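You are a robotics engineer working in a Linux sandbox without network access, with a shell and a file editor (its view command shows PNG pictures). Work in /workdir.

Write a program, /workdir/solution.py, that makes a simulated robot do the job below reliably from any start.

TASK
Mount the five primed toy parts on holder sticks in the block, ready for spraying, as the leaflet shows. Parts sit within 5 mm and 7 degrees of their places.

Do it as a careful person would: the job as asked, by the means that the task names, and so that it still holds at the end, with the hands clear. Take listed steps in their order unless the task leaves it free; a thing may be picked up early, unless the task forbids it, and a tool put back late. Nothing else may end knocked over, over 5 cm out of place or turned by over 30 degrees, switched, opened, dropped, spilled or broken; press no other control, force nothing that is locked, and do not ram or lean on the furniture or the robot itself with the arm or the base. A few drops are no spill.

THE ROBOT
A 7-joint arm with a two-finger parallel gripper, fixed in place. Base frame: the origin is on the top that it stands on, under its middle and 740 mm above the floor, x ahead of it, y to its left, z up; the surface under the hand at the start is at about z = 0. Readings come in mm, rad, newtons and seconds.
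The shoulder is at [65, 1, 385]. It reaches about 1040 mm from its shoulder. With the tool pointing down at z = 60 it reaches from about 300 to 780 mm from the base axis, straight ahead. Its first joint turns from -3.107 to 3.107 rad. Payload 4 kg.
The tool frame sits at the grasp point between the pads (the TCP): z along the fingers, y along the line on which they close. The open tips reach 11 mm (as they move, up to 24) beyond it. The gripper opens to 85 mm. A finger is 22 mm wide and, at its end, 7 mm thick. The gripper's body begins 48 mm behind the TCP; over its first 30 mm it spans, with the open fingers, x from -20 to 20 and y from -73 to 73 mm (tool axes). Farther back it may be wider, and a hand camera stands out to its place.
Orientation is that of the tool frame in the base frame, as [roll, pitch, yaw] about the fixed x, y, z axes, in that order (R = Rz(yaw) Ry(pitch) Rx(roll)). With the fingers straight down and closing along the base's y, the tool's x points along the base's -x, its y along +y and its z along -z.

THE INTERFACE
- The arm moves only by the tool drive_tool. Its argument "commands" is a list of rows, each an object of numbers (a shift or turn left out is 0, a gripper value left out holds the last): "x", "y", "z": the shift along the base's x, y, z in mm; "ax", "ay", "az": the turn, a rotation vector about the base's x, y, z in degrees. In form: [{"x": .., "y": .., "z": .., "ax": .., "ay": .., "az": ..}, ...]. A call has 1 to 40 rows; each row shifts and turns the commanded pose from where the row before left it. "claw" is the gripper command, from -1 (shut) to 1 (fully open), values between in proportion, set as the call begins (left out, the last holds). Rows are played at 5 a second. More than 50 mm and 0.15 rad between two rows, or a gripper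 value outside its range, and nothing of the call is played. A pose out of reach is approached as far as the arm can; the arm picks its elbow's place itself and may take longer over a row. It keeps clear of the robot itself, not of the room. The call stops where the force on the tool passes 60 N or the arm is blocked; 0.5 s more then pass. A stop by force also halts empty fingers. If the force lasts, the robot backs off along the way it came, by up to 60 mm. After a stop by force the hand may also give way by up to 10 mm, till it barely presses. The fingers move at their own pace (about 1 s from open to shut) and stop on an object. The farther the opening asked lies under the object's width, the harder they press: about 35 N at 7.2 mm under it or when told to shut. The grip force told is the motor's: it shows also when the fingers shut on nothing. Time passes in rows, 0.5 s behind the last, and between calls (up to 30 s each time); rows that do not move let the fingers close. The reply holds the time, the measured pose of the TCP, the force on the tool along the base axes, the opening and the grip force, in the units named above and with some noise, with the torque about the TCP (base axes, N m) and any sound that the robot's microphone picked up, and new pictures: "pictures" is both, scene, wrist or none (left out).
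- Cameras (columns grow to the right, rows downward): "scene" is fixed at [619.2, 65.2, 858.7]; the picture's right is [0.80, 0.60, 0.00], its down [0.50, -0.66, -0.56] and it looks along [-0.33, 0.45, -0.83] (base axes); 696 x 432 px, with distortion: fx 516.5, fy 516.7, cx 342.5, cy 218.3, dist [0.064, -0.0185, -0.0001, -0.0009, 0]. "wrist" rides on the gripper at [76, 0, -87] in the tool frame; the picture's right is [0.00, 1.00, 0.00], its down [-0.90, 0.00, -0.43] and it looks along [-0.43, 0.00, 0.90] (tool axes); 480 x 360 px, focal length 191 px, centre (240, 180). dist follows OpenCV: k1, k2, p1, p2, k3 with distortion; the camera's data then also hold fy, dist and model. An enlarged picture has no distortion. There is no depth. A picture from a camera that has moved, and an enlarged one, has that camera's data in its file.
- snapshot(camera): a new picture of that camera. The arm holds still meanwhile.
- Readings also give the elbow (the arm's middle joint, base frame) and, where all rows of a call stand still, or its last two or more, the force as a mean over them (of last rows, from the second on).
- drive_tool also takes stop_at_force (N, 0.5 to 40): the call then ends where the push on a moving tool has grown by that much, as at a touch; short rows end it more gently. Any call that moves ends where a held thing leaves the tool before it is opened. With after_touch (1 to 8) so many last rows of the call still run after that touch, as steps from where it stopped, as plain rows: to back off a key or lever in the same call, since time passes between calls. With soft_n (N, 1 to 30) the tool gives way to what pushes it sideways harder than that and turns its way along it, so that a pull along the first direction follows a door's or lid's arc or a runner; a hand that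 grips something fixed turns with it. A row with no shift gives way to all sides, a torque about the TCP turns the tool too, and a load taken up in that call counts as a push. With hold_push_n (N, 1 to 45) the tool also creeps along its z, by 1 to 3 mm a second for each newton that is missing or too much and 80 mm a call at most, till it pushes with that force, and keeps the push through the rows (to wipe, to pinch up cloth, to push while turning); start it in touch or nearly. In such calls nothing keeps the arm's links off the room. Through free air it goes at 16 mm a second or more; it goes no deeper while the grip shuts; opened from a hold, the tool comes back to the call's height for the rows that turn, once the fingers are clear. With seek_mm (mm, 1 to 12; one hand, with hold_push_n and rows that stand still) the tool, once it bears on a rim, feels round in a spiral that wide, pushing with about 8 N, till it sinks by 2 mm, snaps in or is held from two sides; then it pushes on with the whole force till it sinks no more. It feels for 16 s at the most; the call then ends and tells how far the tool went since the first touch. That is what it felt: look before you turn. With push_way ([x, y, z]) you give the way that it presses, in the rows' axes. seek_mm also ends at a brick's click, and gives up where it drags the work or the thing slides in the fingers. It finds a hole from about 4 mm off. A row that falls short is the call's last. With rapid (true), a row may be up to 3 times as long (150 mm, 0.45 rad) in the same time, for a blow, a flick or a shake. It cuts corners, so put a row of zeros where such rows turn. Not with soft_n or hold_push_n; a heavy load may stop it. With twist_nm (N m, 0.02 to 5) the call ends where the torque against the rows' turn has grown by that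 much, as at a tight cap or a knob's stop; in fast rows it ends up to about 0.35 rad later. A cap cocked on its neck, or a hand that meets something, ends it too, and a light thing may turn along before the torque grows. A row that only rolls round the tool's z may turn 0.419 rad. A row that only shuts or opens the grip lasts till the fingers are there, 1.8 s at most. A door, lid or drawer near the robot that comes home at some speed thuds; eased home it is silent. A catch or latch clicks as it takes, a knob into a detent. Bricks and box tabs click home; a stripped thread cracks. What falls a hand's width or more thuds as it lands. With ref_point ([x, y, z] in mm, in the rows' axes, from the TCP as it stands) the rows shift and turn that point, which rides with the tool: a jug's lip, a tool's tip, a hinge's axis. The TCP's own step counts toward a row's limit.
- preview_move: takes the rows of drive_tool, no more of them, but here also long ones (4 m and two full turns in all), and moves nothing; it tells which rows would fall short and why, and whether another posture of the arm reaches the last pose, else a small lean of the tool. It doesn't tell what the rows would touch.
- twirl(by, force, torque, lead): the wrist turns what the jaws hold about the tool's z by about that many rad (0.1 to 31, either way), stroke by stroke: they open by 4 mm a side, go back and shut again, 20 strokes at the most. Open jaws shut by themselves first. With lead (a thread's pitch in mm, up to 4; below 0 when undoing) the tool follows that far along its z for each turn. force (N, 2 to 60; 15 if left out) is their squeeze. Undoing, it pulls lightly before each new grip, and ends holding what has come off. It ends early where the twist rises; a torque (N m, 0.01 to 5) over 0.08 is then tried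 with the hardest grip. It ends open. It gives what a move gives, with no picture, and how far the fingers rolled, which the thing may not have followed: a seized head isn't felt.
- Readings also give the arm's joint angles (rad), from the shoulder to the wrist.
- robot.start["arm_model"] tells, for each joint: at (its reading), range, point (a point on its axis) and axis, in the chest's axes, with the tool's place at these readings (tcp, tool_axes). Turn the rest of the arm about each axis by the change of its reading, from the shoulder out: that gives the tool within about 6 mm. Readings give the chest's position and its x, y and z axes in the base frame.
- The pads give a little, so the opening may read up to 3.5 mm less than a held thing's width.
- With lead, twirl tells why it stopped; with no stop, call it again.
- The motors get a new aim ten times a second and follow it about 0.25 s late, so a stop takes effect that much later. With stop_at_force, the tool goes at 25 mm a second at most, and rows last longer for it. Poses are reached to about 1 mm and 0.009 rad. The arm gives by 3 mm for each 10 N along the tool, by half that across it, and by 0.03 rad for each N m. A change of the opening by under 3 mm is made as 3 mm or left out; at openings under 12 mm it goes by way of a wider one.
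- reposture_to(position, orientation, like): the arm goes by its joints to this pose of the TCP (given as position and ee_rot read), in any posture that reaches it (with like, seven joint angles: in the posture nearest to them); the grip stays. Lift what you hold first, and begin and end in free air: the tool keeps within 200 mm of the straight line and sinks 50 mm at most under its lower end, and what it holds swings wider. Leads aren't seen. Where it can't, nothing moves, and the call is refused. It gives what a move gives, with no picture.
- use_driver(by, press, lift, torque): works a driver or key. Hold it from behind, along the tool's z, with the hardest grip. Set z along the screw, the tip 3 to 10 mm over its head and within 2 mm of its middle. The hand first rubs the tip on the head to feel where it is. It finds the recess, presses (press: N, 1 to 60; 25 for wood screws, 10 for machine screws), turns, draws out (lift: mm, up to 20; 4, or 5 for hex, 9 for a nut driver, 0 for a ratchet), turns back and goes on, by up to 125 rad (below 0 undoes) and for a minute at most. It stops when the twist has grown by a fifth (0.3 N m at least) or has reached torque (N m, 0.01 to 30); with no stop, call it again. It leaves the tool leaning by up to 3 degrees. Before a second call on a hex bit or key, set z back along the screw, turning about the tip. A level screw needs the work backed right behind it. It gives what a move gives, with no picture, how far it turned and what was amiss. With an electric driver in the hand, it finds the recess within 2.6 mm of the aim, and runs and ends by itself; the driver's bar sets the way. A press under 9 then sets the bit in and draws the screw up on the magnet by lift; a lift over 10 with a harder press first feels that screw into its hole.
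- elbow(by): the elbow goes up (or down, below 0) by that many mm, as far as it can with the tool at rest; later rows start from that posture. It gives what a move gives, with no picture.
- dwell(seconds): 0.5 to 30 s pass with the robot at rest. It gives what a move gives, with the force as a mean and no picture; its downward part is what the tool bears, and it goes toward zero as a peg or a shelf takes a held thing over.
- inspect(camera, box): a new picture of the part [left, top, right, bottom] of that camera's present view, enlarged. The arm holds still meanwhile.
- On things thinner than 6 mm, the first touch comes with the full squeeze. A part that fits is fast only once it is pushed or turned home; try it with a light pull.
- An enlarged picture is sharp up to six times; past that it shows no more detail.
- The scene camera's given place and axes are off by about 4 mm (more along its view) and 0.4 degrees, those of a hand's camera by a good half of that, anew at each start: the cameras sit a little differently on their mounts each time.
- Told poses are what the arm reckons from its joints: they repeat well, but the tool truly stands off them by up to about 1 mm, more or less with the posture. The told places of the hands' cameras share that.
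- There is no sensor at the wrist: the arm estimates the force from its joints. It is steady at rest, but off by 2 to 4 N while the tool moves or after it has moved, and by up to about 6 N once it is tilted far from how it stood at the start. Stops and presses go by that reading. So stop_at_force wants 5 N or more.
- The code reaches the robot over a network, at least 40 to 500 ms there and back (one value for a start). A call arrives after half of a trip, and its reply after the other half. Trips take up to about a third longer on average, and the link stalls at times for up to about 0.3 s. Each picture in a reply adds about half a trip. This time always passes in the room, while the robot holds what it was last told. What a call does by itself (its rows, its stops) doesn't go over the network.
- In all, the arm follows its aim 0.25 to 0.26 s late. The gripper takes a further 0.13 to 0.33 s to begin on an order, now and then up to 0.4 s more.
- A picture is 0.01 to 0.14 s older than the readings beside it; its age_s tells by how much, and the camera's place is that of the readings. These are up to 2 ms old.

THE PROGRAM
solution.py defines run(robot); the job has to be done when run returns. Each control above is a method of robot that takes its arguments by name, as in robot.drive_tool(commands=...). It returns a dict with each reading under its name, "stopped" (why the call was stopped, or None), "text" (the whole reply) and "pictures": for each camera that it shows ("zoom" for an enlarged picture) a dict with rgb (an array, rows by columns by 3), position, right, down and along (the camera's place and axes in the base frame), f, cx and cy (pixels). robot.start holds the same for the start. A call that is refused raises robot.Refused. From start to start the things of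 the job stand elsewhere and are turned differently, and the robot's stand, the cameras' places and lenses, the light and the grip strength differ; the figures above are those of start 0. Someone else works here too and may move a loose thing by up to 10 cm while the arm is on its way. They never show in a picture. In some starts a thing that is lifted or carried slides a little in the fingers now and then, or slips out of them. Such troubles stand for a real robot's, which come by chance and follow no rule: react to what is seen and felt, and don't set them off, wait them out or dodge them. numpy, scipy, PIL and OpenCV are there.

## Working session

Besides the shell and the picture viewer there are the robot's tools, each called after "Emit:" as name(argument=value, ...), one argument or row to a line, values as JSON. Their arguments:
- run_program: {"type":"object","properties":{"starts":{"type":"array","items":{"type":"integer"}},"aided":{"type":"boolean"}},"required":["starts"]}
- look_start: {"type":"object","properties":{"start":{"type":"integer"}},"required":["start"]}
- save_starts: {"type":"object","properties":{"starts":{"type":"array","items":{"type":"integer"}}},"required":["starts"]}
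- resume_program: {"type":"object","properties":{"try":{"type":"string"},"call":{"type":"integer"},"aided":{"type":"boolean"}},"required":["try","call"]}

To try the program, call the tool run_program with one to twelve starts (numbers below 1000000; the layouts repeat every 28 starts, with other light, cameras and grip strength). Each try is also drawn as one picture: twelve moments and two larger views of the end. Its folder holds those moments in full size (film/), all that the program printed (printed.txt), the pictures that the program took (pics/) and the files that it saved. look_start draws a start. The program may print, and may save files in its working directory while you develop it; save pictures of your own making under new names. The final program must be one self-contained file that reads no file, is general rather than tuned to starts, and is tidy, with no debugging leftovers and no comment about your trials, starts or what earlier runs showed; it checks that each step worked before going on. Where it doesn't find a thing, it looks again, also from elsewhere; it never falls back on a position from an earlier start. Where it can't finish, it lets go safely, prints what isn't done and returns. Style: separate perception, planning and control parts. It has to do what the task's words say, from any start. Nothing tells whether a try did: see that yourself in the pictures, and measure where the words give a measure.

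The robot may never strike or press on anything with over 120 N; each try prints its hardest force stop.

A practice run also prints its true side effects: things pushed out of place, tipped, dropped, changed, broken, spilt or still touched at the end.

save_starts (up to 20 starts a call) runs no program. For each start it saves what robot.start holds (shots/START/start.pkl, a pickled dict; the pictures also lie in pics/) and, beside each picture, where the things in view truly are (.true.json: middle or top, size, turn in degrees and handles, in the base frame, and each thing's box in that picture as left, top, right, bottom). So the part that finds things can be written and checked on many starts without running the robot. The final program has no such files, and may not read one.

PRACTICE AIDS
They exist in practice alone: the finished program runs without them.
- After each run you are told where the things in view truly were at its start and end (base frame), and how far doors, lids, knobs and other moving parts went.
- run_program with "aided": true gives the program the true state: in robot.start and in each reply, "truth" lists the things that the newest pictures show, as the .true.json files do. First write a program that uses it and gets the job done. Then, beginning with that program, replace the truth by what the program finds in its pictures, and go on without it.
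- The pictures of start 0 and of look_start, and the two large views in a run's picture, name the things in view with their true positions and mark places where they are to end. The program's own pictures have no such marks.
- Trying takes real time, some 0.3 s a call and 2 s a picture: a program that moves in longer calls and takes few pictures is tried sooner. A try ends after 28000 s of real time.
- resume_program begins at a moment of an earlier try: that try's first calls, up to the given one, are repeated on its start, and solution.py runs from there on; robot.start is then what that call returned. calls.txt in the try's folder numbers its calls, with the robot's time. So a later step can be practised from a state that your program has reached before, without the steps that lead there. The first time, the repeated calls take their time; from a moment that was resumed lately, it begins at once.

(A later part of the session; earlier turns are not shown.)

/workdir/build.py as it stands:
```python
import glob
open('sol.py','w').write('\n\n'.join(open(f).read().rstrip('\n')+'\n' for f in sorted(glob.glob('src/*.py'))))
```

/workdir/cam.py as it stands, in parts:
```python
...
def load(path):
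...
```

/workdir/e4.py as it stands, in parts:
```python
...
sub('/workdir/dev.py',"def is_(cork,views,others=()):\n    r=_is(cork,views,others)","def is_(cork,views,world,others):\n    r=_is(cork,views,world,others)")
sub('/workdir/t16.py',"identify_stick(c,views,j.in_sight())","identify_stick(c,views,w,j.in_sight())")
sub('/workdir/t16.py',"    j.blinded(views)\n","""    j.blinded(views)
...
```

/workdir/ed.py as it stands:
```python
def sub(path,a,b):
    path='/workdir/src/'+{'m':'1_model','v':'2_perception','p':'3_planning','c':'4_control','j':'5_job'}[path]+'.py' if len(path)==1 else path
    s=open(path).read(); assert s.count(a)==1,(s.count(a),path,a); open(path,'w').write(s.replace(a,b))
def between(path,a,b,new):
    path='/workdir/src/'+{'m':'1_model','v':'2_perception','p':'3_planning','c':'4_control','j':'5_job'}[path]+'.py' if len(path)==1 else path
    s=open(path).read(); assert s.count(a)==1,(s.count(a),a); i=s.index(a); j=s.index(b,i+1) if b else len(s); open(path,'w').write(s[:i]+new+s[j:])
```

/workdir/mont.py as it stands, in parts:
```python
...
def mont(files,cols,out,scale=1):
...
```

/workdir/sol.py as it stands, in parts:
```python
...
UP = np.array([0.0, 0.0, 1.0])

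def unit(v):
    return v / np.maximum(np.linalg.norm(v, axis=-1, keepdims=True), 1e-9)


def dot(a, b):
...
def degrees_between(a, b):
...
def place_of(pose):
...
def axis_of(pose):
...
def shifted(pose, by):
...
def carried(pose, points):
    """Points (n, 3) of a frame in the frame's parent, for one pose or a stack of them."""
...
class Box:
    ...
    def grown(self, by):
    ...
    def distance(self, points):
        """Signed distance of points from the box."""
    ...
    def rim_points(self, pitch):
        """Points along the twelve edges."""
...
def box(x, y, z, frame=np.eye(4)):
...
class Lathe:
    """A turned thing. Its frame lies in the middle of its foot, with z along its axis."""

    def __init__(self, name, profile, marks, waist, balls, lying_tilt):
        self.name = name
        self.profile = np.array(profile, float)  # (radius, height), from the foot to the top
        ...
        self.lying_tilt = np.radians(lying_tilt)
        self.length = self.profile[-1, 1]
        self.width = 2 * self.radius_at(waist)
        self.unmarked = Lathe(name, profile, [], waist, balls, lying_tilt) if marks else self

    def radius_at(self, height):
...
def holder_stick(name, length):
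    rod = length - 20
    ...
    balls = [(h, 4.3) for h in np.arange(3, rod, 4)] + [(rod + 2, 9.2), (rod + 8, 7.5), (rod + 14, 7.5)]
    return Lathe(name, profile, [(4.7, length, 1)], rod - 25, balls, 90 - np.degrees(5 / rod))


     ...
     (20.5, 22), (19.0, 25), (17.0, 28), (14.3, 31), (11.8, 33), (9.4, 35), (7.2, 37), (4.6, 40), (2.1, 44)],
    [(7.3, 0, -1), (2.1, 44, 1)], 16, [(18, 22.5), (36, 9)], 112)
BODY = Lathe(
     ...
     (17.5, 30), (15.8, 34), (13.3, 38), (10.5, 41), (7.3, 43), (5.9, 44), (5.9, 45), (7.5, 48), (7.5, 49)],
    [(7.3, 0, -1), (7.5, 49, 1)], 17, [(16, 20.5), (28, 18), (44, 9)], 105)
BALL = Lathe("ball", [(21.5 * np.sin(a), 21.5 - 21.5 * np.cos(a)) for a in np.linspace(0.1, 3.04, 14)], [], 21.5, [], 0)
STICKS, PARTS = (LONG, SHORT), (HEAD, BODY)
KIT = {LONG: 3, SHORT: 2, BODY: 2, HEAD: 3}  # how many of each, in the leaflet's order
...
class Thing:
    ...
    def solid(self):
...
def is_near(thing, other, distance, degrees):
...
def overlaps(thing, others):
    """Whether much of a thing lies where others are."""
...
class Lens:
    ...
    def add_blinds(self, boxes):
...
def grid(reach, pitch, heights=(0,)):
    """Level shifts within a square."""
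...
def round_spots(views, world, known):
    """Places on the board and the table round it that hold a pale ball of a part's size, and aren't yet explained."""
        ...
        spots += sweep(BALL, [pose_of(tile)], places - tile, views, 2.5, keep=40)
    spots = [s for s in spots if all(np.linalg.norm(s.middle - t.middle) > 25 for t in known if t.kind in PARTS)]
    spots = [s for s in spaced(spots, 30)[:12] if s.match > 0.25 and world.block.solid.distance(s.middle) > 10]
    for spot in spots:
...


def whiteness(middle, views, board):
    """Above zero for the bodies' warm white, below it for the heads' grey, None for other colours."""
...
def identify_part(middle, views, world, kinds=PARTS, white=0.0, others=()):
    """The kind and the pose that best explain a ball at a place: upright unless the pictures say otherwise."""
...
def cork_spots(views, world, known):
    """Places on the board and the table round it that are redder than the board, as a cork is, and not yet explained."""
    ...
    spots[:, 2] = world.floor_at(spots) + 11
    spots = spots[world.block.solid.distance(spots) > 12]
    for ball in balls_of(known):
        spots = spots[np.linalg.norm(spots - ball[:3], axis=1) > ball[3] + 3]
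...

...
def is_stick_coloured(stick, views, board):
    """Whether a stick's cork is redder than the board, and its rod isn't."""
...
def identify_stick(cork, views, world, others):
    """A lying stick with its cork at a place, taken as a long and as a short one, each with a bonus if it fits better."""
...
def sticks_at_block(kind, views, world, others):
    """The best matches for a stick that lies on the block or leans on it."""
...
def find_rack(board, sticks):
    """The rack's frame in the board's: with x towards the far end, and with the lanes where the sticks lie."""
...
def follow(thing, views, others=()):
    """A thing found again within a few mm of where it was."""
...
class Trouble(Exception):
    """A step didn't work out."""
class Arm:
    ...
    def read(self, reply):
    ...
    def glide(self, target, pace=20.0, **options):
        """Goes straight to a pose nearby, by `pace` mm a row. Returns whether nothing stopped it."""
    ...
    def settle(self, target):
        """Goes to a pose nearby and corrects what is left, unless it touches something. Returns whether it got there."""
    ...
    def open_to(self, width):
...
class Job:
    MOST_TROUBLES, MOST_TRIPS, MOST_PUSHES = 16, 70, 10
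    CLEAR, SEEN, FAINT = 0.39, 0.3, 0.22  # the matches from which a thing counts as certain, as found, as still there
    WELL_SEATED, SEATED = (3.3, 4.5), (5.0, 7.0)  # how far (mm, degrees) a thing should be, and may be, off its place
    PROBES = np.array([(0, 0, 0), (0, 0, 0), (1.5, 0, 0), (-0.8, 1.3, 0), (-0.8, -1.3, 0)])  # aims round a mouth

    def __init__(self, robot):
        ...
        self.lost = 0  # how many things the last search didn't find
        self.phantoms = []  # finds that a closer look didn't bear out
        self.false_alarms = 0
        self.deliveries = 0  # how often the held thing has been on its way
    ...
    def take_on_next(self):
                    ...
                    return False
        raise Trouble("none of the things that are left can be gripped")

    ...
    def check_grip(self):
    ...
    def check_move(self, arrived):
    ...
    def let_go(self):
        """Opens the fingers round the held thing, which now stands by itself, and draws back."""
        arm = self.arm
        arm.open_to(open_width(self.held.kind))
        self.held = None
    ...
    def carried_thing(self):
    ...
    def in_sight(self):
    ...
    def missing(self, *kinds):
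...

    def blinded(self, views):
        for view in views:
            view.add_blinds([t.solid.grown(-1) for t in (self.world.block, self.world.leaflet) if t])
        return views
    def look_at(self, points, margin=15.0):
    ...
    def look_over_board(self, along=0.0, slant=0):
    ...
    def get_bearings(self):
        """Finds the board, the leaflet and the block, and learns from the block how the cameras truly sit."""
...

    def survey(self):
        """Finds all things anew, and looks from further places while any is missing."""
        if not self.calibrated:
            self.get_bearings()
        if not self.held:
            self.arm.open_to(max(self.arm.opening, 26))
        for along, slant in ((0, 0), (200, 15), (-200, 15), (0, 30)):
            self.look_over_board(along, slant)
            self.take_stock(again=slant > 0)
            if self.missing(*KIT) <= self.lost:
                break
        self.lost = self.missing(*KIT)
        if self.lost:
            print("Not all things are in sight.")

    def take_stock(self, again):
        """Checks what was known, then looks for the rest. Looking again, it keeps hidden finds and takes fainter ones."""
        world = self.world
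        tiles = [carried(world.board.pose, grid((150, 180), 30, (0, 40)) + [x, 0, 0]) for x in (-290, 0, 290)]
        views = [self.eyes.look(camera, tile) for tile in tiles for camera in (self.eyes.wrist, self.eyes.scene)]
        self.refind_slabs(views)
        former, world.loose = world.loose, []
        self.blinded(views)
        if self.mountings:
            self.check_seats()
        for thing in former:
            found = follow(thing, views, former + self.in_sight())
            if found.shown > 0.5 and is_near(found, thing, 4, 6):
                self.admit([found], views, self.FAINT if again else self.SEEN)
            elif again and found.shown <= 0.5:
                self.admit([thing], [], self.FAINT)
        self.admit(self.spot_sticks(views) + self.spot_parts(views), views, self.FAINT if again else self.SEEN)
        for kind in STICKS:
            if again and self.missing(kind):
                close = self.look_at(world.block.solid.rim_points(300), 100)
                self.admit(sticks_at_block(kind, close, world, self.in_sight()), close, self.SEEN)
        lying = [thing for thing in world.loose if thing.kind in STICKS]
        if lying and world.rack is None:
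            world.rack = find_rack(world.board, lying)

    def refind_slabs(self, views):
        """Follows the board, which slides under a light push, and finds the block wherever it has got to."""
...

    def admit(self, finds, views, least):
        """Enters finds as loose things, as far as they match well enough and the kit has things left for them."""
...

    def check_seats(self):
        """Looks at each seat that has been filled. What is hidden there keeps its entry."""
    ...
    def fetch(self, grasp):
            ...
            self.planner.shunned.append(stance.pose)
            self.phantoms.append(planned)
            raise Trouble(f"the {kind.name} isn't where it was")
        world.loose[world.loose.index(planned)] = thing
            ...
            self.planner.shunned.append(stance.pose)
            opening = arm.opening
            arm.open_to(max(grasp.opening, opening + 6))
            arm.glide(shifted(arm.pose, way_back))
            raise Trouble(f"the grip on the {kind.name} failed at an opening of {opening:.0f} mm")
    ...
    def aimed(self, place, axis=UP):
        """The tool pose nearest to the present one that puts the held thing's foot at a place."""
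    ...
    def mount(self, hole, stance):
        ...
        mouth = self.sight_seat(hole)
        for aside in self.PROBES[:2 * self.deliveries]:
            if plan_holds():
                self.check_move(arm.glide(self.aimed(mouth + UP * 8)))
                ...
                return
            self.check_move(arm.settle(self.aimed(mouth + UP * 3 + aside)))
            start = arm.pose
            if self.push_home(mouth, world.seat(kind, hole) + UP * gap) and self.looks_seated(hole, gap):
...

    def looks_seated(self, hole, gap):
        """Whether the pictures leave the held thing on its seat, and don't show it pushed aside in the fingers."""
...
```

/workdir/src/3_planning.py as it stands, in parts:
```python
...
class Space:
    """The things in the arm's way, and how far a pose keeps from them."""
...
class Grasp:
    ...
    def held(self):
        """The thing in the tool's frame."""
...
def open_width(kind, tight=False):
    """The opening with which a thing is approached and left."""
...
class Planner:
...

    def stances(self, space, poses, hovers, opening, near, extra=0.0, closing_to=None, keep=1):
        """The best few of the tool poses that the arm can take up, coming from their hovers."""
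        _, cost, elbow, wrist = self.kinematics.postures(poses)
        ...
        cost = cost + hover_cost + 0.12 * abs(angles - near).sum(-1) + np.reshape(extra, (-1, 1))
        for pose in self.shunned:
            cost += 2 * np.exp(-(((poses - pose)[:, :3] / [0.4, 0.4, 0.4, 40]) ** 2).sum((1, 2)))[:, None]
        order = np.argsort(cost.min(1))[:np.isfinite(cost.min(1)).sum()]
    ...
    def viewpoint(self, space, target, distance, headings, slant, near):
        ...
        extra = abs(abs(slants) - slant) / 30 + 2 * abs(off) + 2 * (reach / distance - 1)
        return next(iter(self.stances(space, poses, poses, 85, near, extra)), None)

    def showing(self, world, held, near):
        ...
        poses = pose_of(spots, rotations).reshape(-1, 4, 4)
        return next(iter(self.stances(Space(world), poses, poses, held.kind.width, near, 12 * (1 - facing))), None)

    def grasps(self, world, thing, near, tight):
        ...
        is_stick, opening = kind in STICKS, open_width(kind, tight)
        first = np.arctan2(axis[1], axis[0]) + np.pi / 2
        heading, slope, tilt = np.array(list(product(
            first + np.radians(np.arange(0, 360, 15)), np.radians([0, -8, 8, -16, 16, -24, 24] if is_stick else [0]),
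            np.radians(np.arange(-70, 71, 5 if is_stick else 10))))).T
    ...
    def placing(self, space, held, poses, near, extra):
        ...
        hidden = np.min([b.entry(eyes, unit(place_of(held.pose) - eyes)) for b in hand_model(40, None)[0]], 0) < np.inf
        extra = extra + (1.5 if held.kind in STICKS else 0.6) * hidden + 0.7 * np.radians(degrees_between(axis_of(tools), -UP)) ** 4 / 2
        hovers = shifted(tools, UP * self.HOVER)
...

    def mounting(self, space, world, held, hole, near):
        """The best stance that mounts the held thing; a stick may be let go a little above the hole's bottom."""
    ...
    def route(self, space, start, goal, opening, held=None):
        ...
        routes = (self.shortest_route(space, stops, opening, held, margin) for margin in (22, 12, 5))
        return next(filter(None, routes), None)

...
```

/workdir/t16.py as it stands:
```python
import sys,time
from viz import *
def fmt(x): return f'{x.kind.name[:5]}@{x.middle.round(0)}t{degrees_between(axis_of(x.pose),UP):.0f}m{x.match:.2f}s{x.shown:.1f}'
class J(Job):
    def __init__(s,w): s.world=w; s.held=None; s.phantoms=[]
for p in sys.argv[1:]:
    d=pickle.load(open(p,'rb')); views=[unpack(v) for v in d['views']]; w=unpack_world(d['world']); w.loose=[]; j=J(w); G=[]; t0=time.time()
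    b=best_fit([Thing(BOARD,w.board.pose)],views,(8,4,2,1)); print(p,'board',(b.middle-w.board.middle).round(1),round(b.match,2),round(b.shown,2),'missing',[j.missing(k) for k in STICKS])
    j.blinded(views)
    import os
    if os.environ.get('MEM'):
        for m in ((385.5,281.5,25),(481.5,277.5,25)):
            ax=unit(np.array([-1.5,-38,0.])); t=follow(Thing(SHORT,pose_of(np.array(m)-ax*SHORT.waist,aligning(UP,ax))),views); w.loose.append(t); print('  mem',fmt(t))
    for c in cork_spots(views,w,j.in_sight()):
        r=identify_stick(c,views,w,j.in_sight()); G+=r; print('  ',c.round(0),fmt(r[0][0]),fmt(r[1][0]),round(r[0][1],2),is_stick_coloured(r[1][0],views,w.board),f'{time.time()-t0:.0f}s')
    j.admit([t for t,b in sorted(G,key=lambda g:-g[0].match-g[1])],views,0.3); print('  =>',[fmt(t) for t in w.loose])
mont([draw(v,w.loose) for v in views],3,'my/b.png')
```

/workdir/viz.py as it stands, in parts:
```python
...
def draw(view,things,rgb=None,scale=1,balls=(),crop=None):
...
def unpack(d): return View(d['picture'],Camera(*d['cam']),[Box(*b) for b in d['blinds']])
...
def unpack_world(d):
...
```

View /workdir/my/a.png

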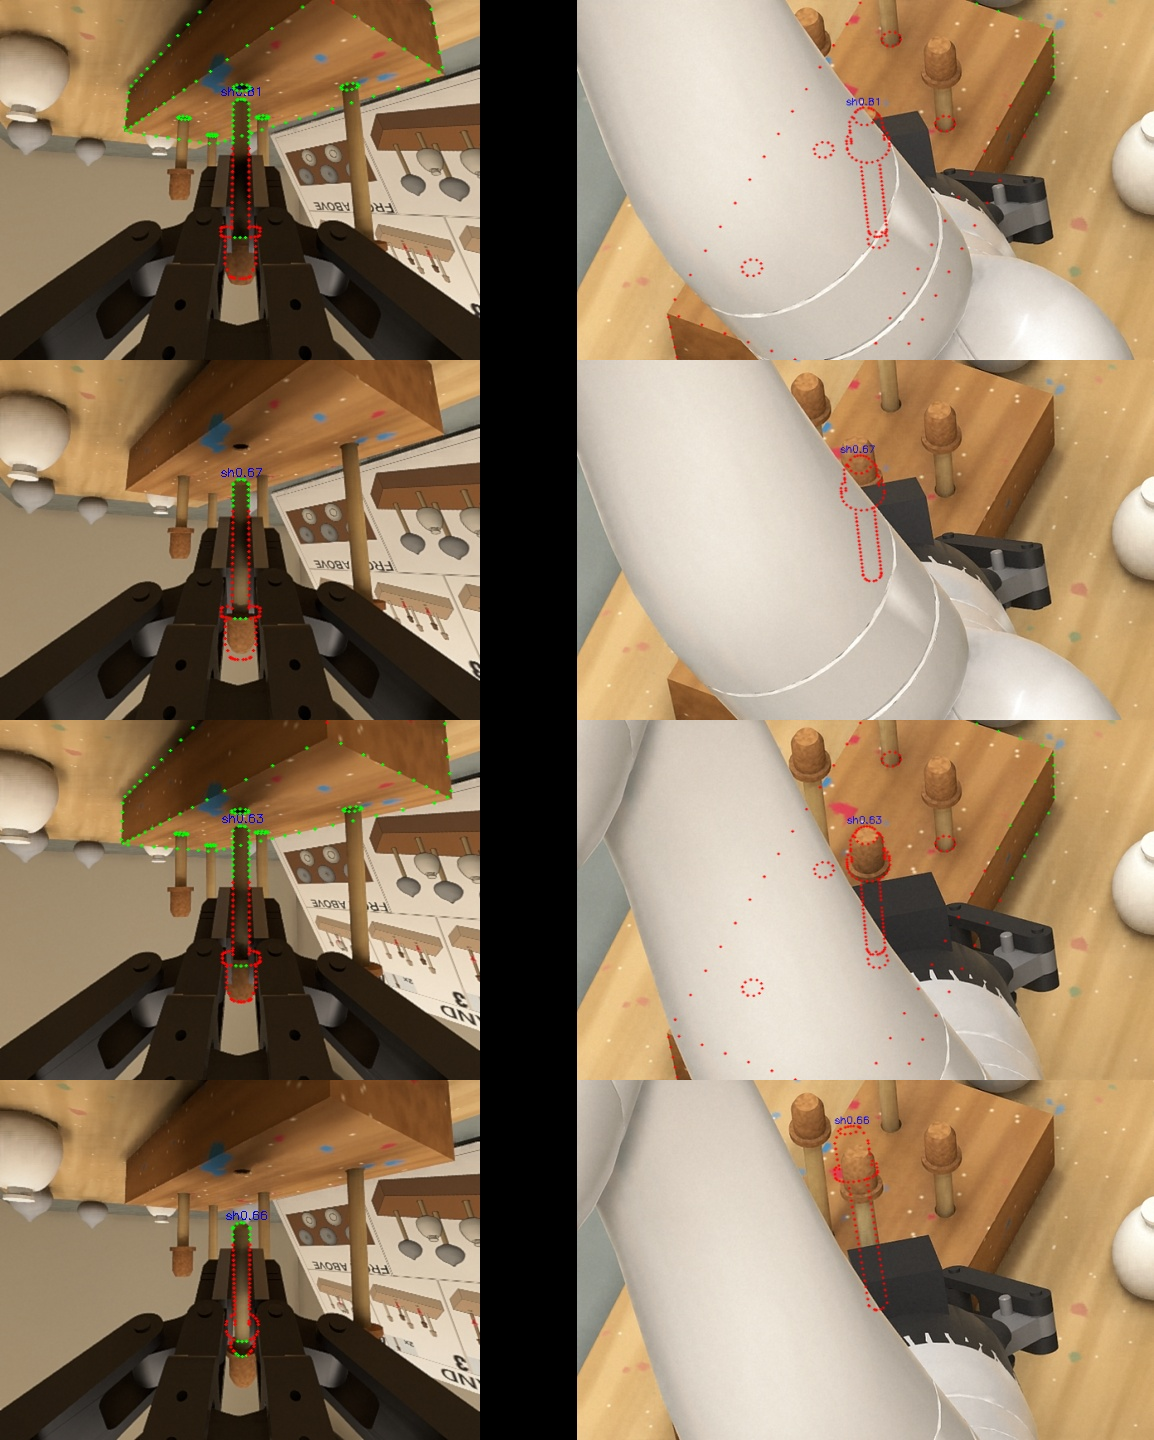

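```bash
cd /workdir; cat > e7.py <<'EOF'
from ed import *
# cores as blinds
sub('m',"        self.width = 2 * self.radius_at(waist)\n","        self.width = 2 * self.radius_at(waist)\n        self.solid = solid  # a box that is about as good as the thing at hiding others\n")
sub('m',"def __init__(self, name, profile, marks, waist, balls, lying_tilt):","def __init__(self, name, profile, marks, waist, balls, lying_tilt, solid=None):")
sub('m',"    return Lathe(name, profile, [(4.7, length, 1)], rod - 25, balls, 90 - np.degrees(5 / rod))",
"    cork = box((-8, 8), (-8, 8), (rod, length))\n    return Lathe(name, profile, [(4.7, length, 1)], rod - 25, balls, 90 - np.degrees(5 / rod), cork)")
sub('m',"[(18, 22.5), (36, 9)], 112)","[(18, 22.5), (36, 9)], 112, box((-18, 18), (-18, 18), (1, 33)))")
sub('m',"[(16, 20.5), (28, 18), (44, 9)], 105)","[(16, 20.5), (28, 18), (44, 9)], 105, box((-16, 16), (-16, 16), (1, 40)))")
sub('v',"if s.match > 0.25 and world.block.solid.distance(s.middle) > 10]","if s.match > 0.25]")
sub('v',"    spots = [s for s in spots if all(np.linalg.norm(s.middle - t.middle) > 25 for t in known if t.kind in PARTS)]\n",
"""    spots = [s for s in spots if min(slab.solid.distance(s.middle) for slab in (world.block, world.leaflet)) > 12
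             and all(np.linalg.norm(s.middle - thing.middle) > 25 for thing in known if thing.kind in PARTS)]
""")
sub('v',"    spots = spots[world.block.solid.distance(spots) > 12]\n","    spots = spots[(world.block.solid.distance(spots) > 6) & (world.leaflet.solid.distance(spots) > 6)]\n")
sub('j',"        self.phantoms = []  # finds that a closer look didn't bear out\n","        self.suspects = []  # finds that have led to nothing\n")
between('j',"    def survey(self):","    def refind_slabs",'''    def survey(self):
        """Finds all things anew, and looks from further places while any is missing. Suspect finds come last."""
        if not self.calibrated:
            self.get_bearings()
        if not self.held:
            self.arm.open_to(max(self.arm.opening, 26))
        suspects = []
        for along, slant in ((0, 0), (200, 15), (-200, 15), (0, 30)):
            self.look_over_board(along, slant)
            self.take_stock(again=slant > 0)
            suspects += [thing for thing in self.world.loose if self.is_suspect(thing)]
            self.world.loose = [thing for thing in self.world.loose if thing not in suspects]
            if self.missing(*KIT) <= self.lost:
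                break
        for thing in suspects:
            self.admit(thing, [], self.FAINT)
        self.lost, self.suspects = self.missing(*KIT), []
        if self.lost:
            print("Not all things are in sight.")

    def is_suspect(self, thing):
        return any(other.kind is thing.kind and is_near(thing, other, 8, 180) for other in self.suspects)

    def take_stock(self, again):
        """Checks what was known, then looks for the rest. Looking again, it keeps hidden finds and takes fainter ones."""
        world, least = self.world, self.FAINT if again else self.SEEN
        tiles = [carried(world.board.pose, grid((150, 180), 30, (0, 40)) + [x, 0, 0]) for x in (-290, 0, 290)]
        views = [self.eyes.look(camera, tile) for tile in tiles for camera in (self.eyes.wrist, self.eyes.scene)]
        self.refind_slabs(views)
        former, world.loose = world.loose, []
        if self.mountings:
            self.check_seats()
        self.blinded(views, world.mounted.values())
        for thing in former:
            found = follow(thing, views, former)
            if found.shown > 0.5 and is_near(found, thing, 4, 6):
                self.admit(found, views, least)
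            elif again and found.shown <= 0.5:
                self.admit(thing, [], least)
        put_off = []
        for thing, bonus in self.guesses(views):
            if thing.match + bonus > self.CERTAIN and not self.is_suspect(thing):
                self.admit(thing, views, least)
            else:
                put_off.append((thing.match + bonus - self.is_suspect(thing), thing))
        for _, thing in sorted(put_off, key=lambda guess: -guess[0]):
            self.admit(thing, views, least)
        for kind in STICKS:
            if again and self.missing(kind):
                close = self.look_at(world.block.solid.rim_points(300), 100)
                for stick in sticks_at_block(kind, close, world, self.in_sight()):
                    self.admit(stick, close, self.SEEN)
        lying = [thing for thing in world.loose if thing.kind in STICKS]
        if lying and world.rack is None:
            world.rack = find_rack(world.board, lying)

''')
sub('j',"        for thing in former:\n            found = follow(thing, views, former)","        for thing in [thing for thing in former if not self.is_suspect(thing)]:\n            found = follow(thing, views, former)")
between('j',"    def admit(self","    def check_seats",'''    def admit(self, thing, views, least):
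        """Enters a find as a loose thing, if it matches well enough, has its room, and the kit has one left for it."""
        if (thing.match > least and self.missing(thing.kind) and not overlaps(thing, self.in_sight())
                and (thing.kind in PARTS or not views or is_stick_coloured(thing, views, self.world.board))):
            self.world.loose.append(thing)

    def guesses(self, views):
        """Guesses at things, each with a bonus on its match, for as long as such things are missing."""
        world = self.world
        for cork in cork_spots(views, world, self.in_sight()):
            if self.missing(*STICKS):
                yield from identify_stick(cork, views, world, self.in_sight())
        for middle in round_spots(views, world, self.in_sight()) if self.missing(*PARTS) else []:
            kinds = [kind for kind in PARTS if self.missing(kind)]
            if kinds:
                close = self.blinded([self.eyes.look(self.eyes.scene, middle[None], 45)], world.mounted.values()) + views
                yield identify_part(middle, close, world, kinds, whiteness(middle, views, world.board), self.in_sight()), 0

''')
sub('j',"""    def blinded(self, views):
        for view in views:
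            view.add_blinds([t.solid.grown(-1) for t in (self.world.block, self.world.leaflet) if t])""","""    def blinded(self, views, things=()):
        for view in views:
            view.add_blinds([thing.solid.grown(-1) for thing in (self.world.block, self.world.leaflet, *things)])""")
sub('j',"    CLEAR, SEEN, FAINT = 0.39, 0.3, 0.22  # the matches from which a thing counts as certain, as found, as still there",
"    CERTAIN, CLEAR, SEEN, FAINT = 0.52, 0.39, 0.3, 0.22  # how well a thing's outline is matched")
sub('j',"            self.phantoms.append(planned)\n","            self.suspects.append(planned)\n")
sub('j',"            opening = arm.opening\n","            opening = arm.opening\n            self.suspects += [thing] * (opening < 3)\n")
sub('j','''        raise Trouble("none of the things that are left can be gripped")''','''            self.suspects += wanted
        raise Trouble("none of the things that are left can be gripped")''')
# probes
sub('j',"    PROBES = np.array([(0, 0, 0), (0, 0, 0), (1.5, 0, 0), (-0.8, 1.3, 0), (-0.8, -1.3, 0)])  # aims round a mouth",
"    PROBES = (0, 0), (1.5, 0), (-1.5, 0), (0, 1.5), (0, -1.5)  # aims round a mouth: along the pads and across them")
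sub('j',"        for aside in self.PROBES[:2 * self.deliveries]:\n","        for probe in self.PROBES[:1 + 2 * self.deliveries]:\n")
sub('j',"            self.check_move(arm.settle(self.aimed(mouth + UP * 3 + aside)))\n","            across = unit(arm.pose[:3, 1] * [1, 1, 0])\n            self.check_move(arm.settle(self.aimed(mouth + UP * 3 + np.dot(probe, [np.cross(UP, across), across]))))\n")
between('j',"        arm = self.arm\n        if arm.glide(shifted(arm.pose, UP * (mouth[2] - 8","    def looks_seated",'''        def over(point):
            return self.carried_thing().pose[2, 3] - point[2]

        arm = self.arm
        if arm.glide(shifted(arm.pose, -UP * (over(mouth) + 8)), pace=2, stop_at_force=16) and over(mouth) < -4.5:
            arm.glide(self.aimed(seat), pace=4, stop_at_force=30)
        self.check_grip()
        return over(seat) < 3

''')
# forearm in the line of sight
sub('p',"def stances(self, space, poses, hovers, opening, near, extra=0.0, closing_to=None, keep=1):\n        \"\"\"The best few of the tool poses that the arm can take up, coming from their hovers.\"\"\"",
"def stances(self, space, poses, hovers, opening, near, extra=0.0, closing_to=None, keep=1, in_view=0.0):\n        \"\"\"The best few of the tool poses that the arm can take up, coming from their hovers. It costs `in_view` if\n        the forearm hides the fingers from the scene camera.\"\"\"")
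sub('p',"        for pose in self.shunned:\n","""        if in_view:
            forearm = elbow[..., None, :] + (wrist[:, None] - elbow)[..., None, :] * np.linspace(0, 1, 6)[:, None]
            sight = unit(self.scene_lens.eye - place_of(poses))[:, None, None]
            aside = np.linalg.norm(np.cross(forearm - place_of(poses)[:, None, None], sight), axis=-1).min(-1)
            cost += in_view * (aside < 75)
        for pose in self.shunned:
""")
between('p',"        extra = extra + (1.5 if held.kind in STICKS","    def mounting",'''        in_view = 1.5 if held.kind in STICKS else 0.6
        extra = extra + in_view * hidden + 0.35 * np.radians(degrees_between(axis_of(tools), -UP)) ** 4
        return first(self.stances(space, tools, shifted(tools, UP * self.HOVER), open_width(held.kind), near, extra,
                                  held.kind.width, in_view=in_view))

''')
sub('p',"next(iter(self.stances(space, poses, poses, 85, near, extra)), None)","first(self.stances(space, poses, poses, 85, near, extra))")
sub('p',"next(iter(self.stances(Space(world), poses, poses, held.kind.width, near, 12 * (1 - facing))), None)","first(self.stances(Space(world), poses, poses, held.kind.width, near, 12 * (1 - facing), in_view=6))")
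sub('p',"return next(filter(None, routes), None)","return first(filter(None, routes))")
sub('p',"        first = np.arctan2(axis[1], axis[0]) + np.pi / 2\n","        square = np.arctan2(axis[1], axis[0]) + np.pi / 2\n")
sub('p',"            first + np.radians(np.arange(0, 360, 15))","            square + np.radians(np.arange(0, 360, 15))")
sub('m',"def unit(v):","def first(items):\n    return next(iter(items), None)\n\n\ndef unit(v):")
s=open('/workdir/t16.py').read()
open('/workdir/t16.py','w').write('''import sys,time
from viz import *
def fmt(x): return f'{x.kind.name[:5]}@{x.middle.round(0)}t{degrees_between(axis_of(x.pose),UP):.0f}m{x.match:.2f}s{x.shown:.1f}'
class E:
    scene=None
    def look(s,*a): return views[3]
class J(Job):
    def __init__(s,w): s.world=w; s.held=None; s.suspects=[]; s.eyes=E()
for p in sys.argv[1:]:
    d=pickle.load(open(p,'rb')); views=[unpack(v) for v in d['views']]; w=unpack_world(d['world']); w.loose=[]; j=J(w); t0=time.time()
    j.blinded(views,w.mounted.values()); print(p,[j.missing(k) for k in KIT])
    for t,b in j.guesses(views):
        print('  ',fmt(t),round(b,2),f'{time.time()-t0:.0f}s')
        if t.match+b>j.CERTAIN: j.admit(t,views,0.3)
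    print('  =>',[fmt(t) for t in w.loose])
mont([draw(v,w.loose) for v in views],3,'my/b.png')
''')
EOF
python3 e7.py && python3 build.py; export OMP_NUM_THREADS=1; (python3 t16.py runs/028_start4/o076_stock.pkl runs/028_start4/o045_stock.pkl > o1.txt 2>&1 &);  python3 t16.py runs/030_start9/o209_stock.pkl $(ls runs/030_start10/*stock.pkl | head -1); sleep 15; cat o1.txt
```

```text
runs/030_start9/o209_stock.pkl [0, 0, 0, 1]
   head@[313. 689.  33.]t131m0.64s1.5 0 8s
  => ['head@[313. 689.  33.]t131m0.64s1.5']
runs/030_start10/o007_stock.pkl [3, 2, 2, 3]
   long @[363. 350.  72.]t108m0.08s3.8 -0.21 8s
   short@[363. 350.  72.]t107m0.08s4.1 0.21 8s
   long @[442. 342.  70.]t107m0.06s3.7 -0.21 16s
   short@[442. 343.  71.]t109m0.05s3.7 0.21 16s
   long @[385. 184.  23.]t89m0.37s3.4 -0.15 17s
   short@[385. 184.  23.]t89m0.44s4.0 0.15 17s
   long @[362. 329.  69.]t82m0.05s3.7 -0.21 25s
   short@[362. 329.  68.]t80m0.06s3.7 0.21 25s
   long @[423. 425.  52.]t73m0.03s3.5 -0.21 34s
   short@[423. 425.  53.]t74m0.06s3.5 0.21 34s
   long @[373. 394.  71.]t82m0.09s4.1 -0.12 42s
   short@[373. 394.  72.]t82m0.07s4.3 0.12 42s
   long @[387. 228.  60.]t85m0.09s4.0 -0.21 50s
   short@[390. 218.  43.]t62m0.13s4.0 0.21 50s
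   long @[405. 451.  66.]t68m0.07s4.0 -0.21 59s
   short@[404. 451.  66.]t70m0.10s4.0 0.21 59s
   long @[482. 182.  23.]t88m0.32s3.7 -0.21 60s
   short@[482. 182.  25.]t90m0.46s3.6 0.21 60s
   long @[450. 345.  61.]t84m0.10s3.5 -0.05 68s
   short@[450. 346.  59.]t85m0.08s3.5 0.05 68s
   head@[548. 616.  28.]t0m0.67s4.8 0 72s
   body@[524. 402.  29.]t0m0.65s4.4 0 76s
   body@[417. 500.  29.]t0m0.62s5.0 0 79s
   head@[301. 515.  29.]t20m0.56s5.0 0 84s
   head@[479. 709.  28.]t0m0.40s2.0 0 86s
  => ['short@[385. 184.  23.]t89m0.44s4.0', 'short@[482. 182.  25.]t90m0.46s3.6', 'head@[548. 616.  28.]t0m0.67s4.8', 'body@[524. 402.  29.]t0m0.65s4.4', 'body@[417. 500.  29.]t0m0.62s5.0', 'head@[301. 515.  29.]t20m0.56s5.0']
```

```bash
cd /workdir; wc -l src/*.py; grep -n "block.solid.distance" src/2_perception.py; cat wrapper.py; cat solution.py
```

```text
   345 src/1_model.py
   631 src/2_perception.py
   511 src/3_planning.py
    92 src/4_control.py
   522 src/5_job.py
  2101 total
452:    spots = spots[(world.block.solid.distance(spots) > 6) & (world.leaflet.solid.distance(spots) > 6)]
552:    floors, distances = world.floor_at(places), block.solid.distance(places + UP * (BLOCK_TOP - 10))
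559:            gaps = (block.solid.distance(balls[:, :3] + shifts[:, None]) - balls[:, 3]).min(1)
import sys; sys.path.insert(0,'/workdir')
from dev import run
import sys; sys.path.insert(0,'/workdir')
import dev
from dev import run
dev.TROUBLES=12; dev.FORCE_PUSH=True
dev.DROPS.update({k:('pick',(0,0,0)) for k in (2,6,9,13)})
```

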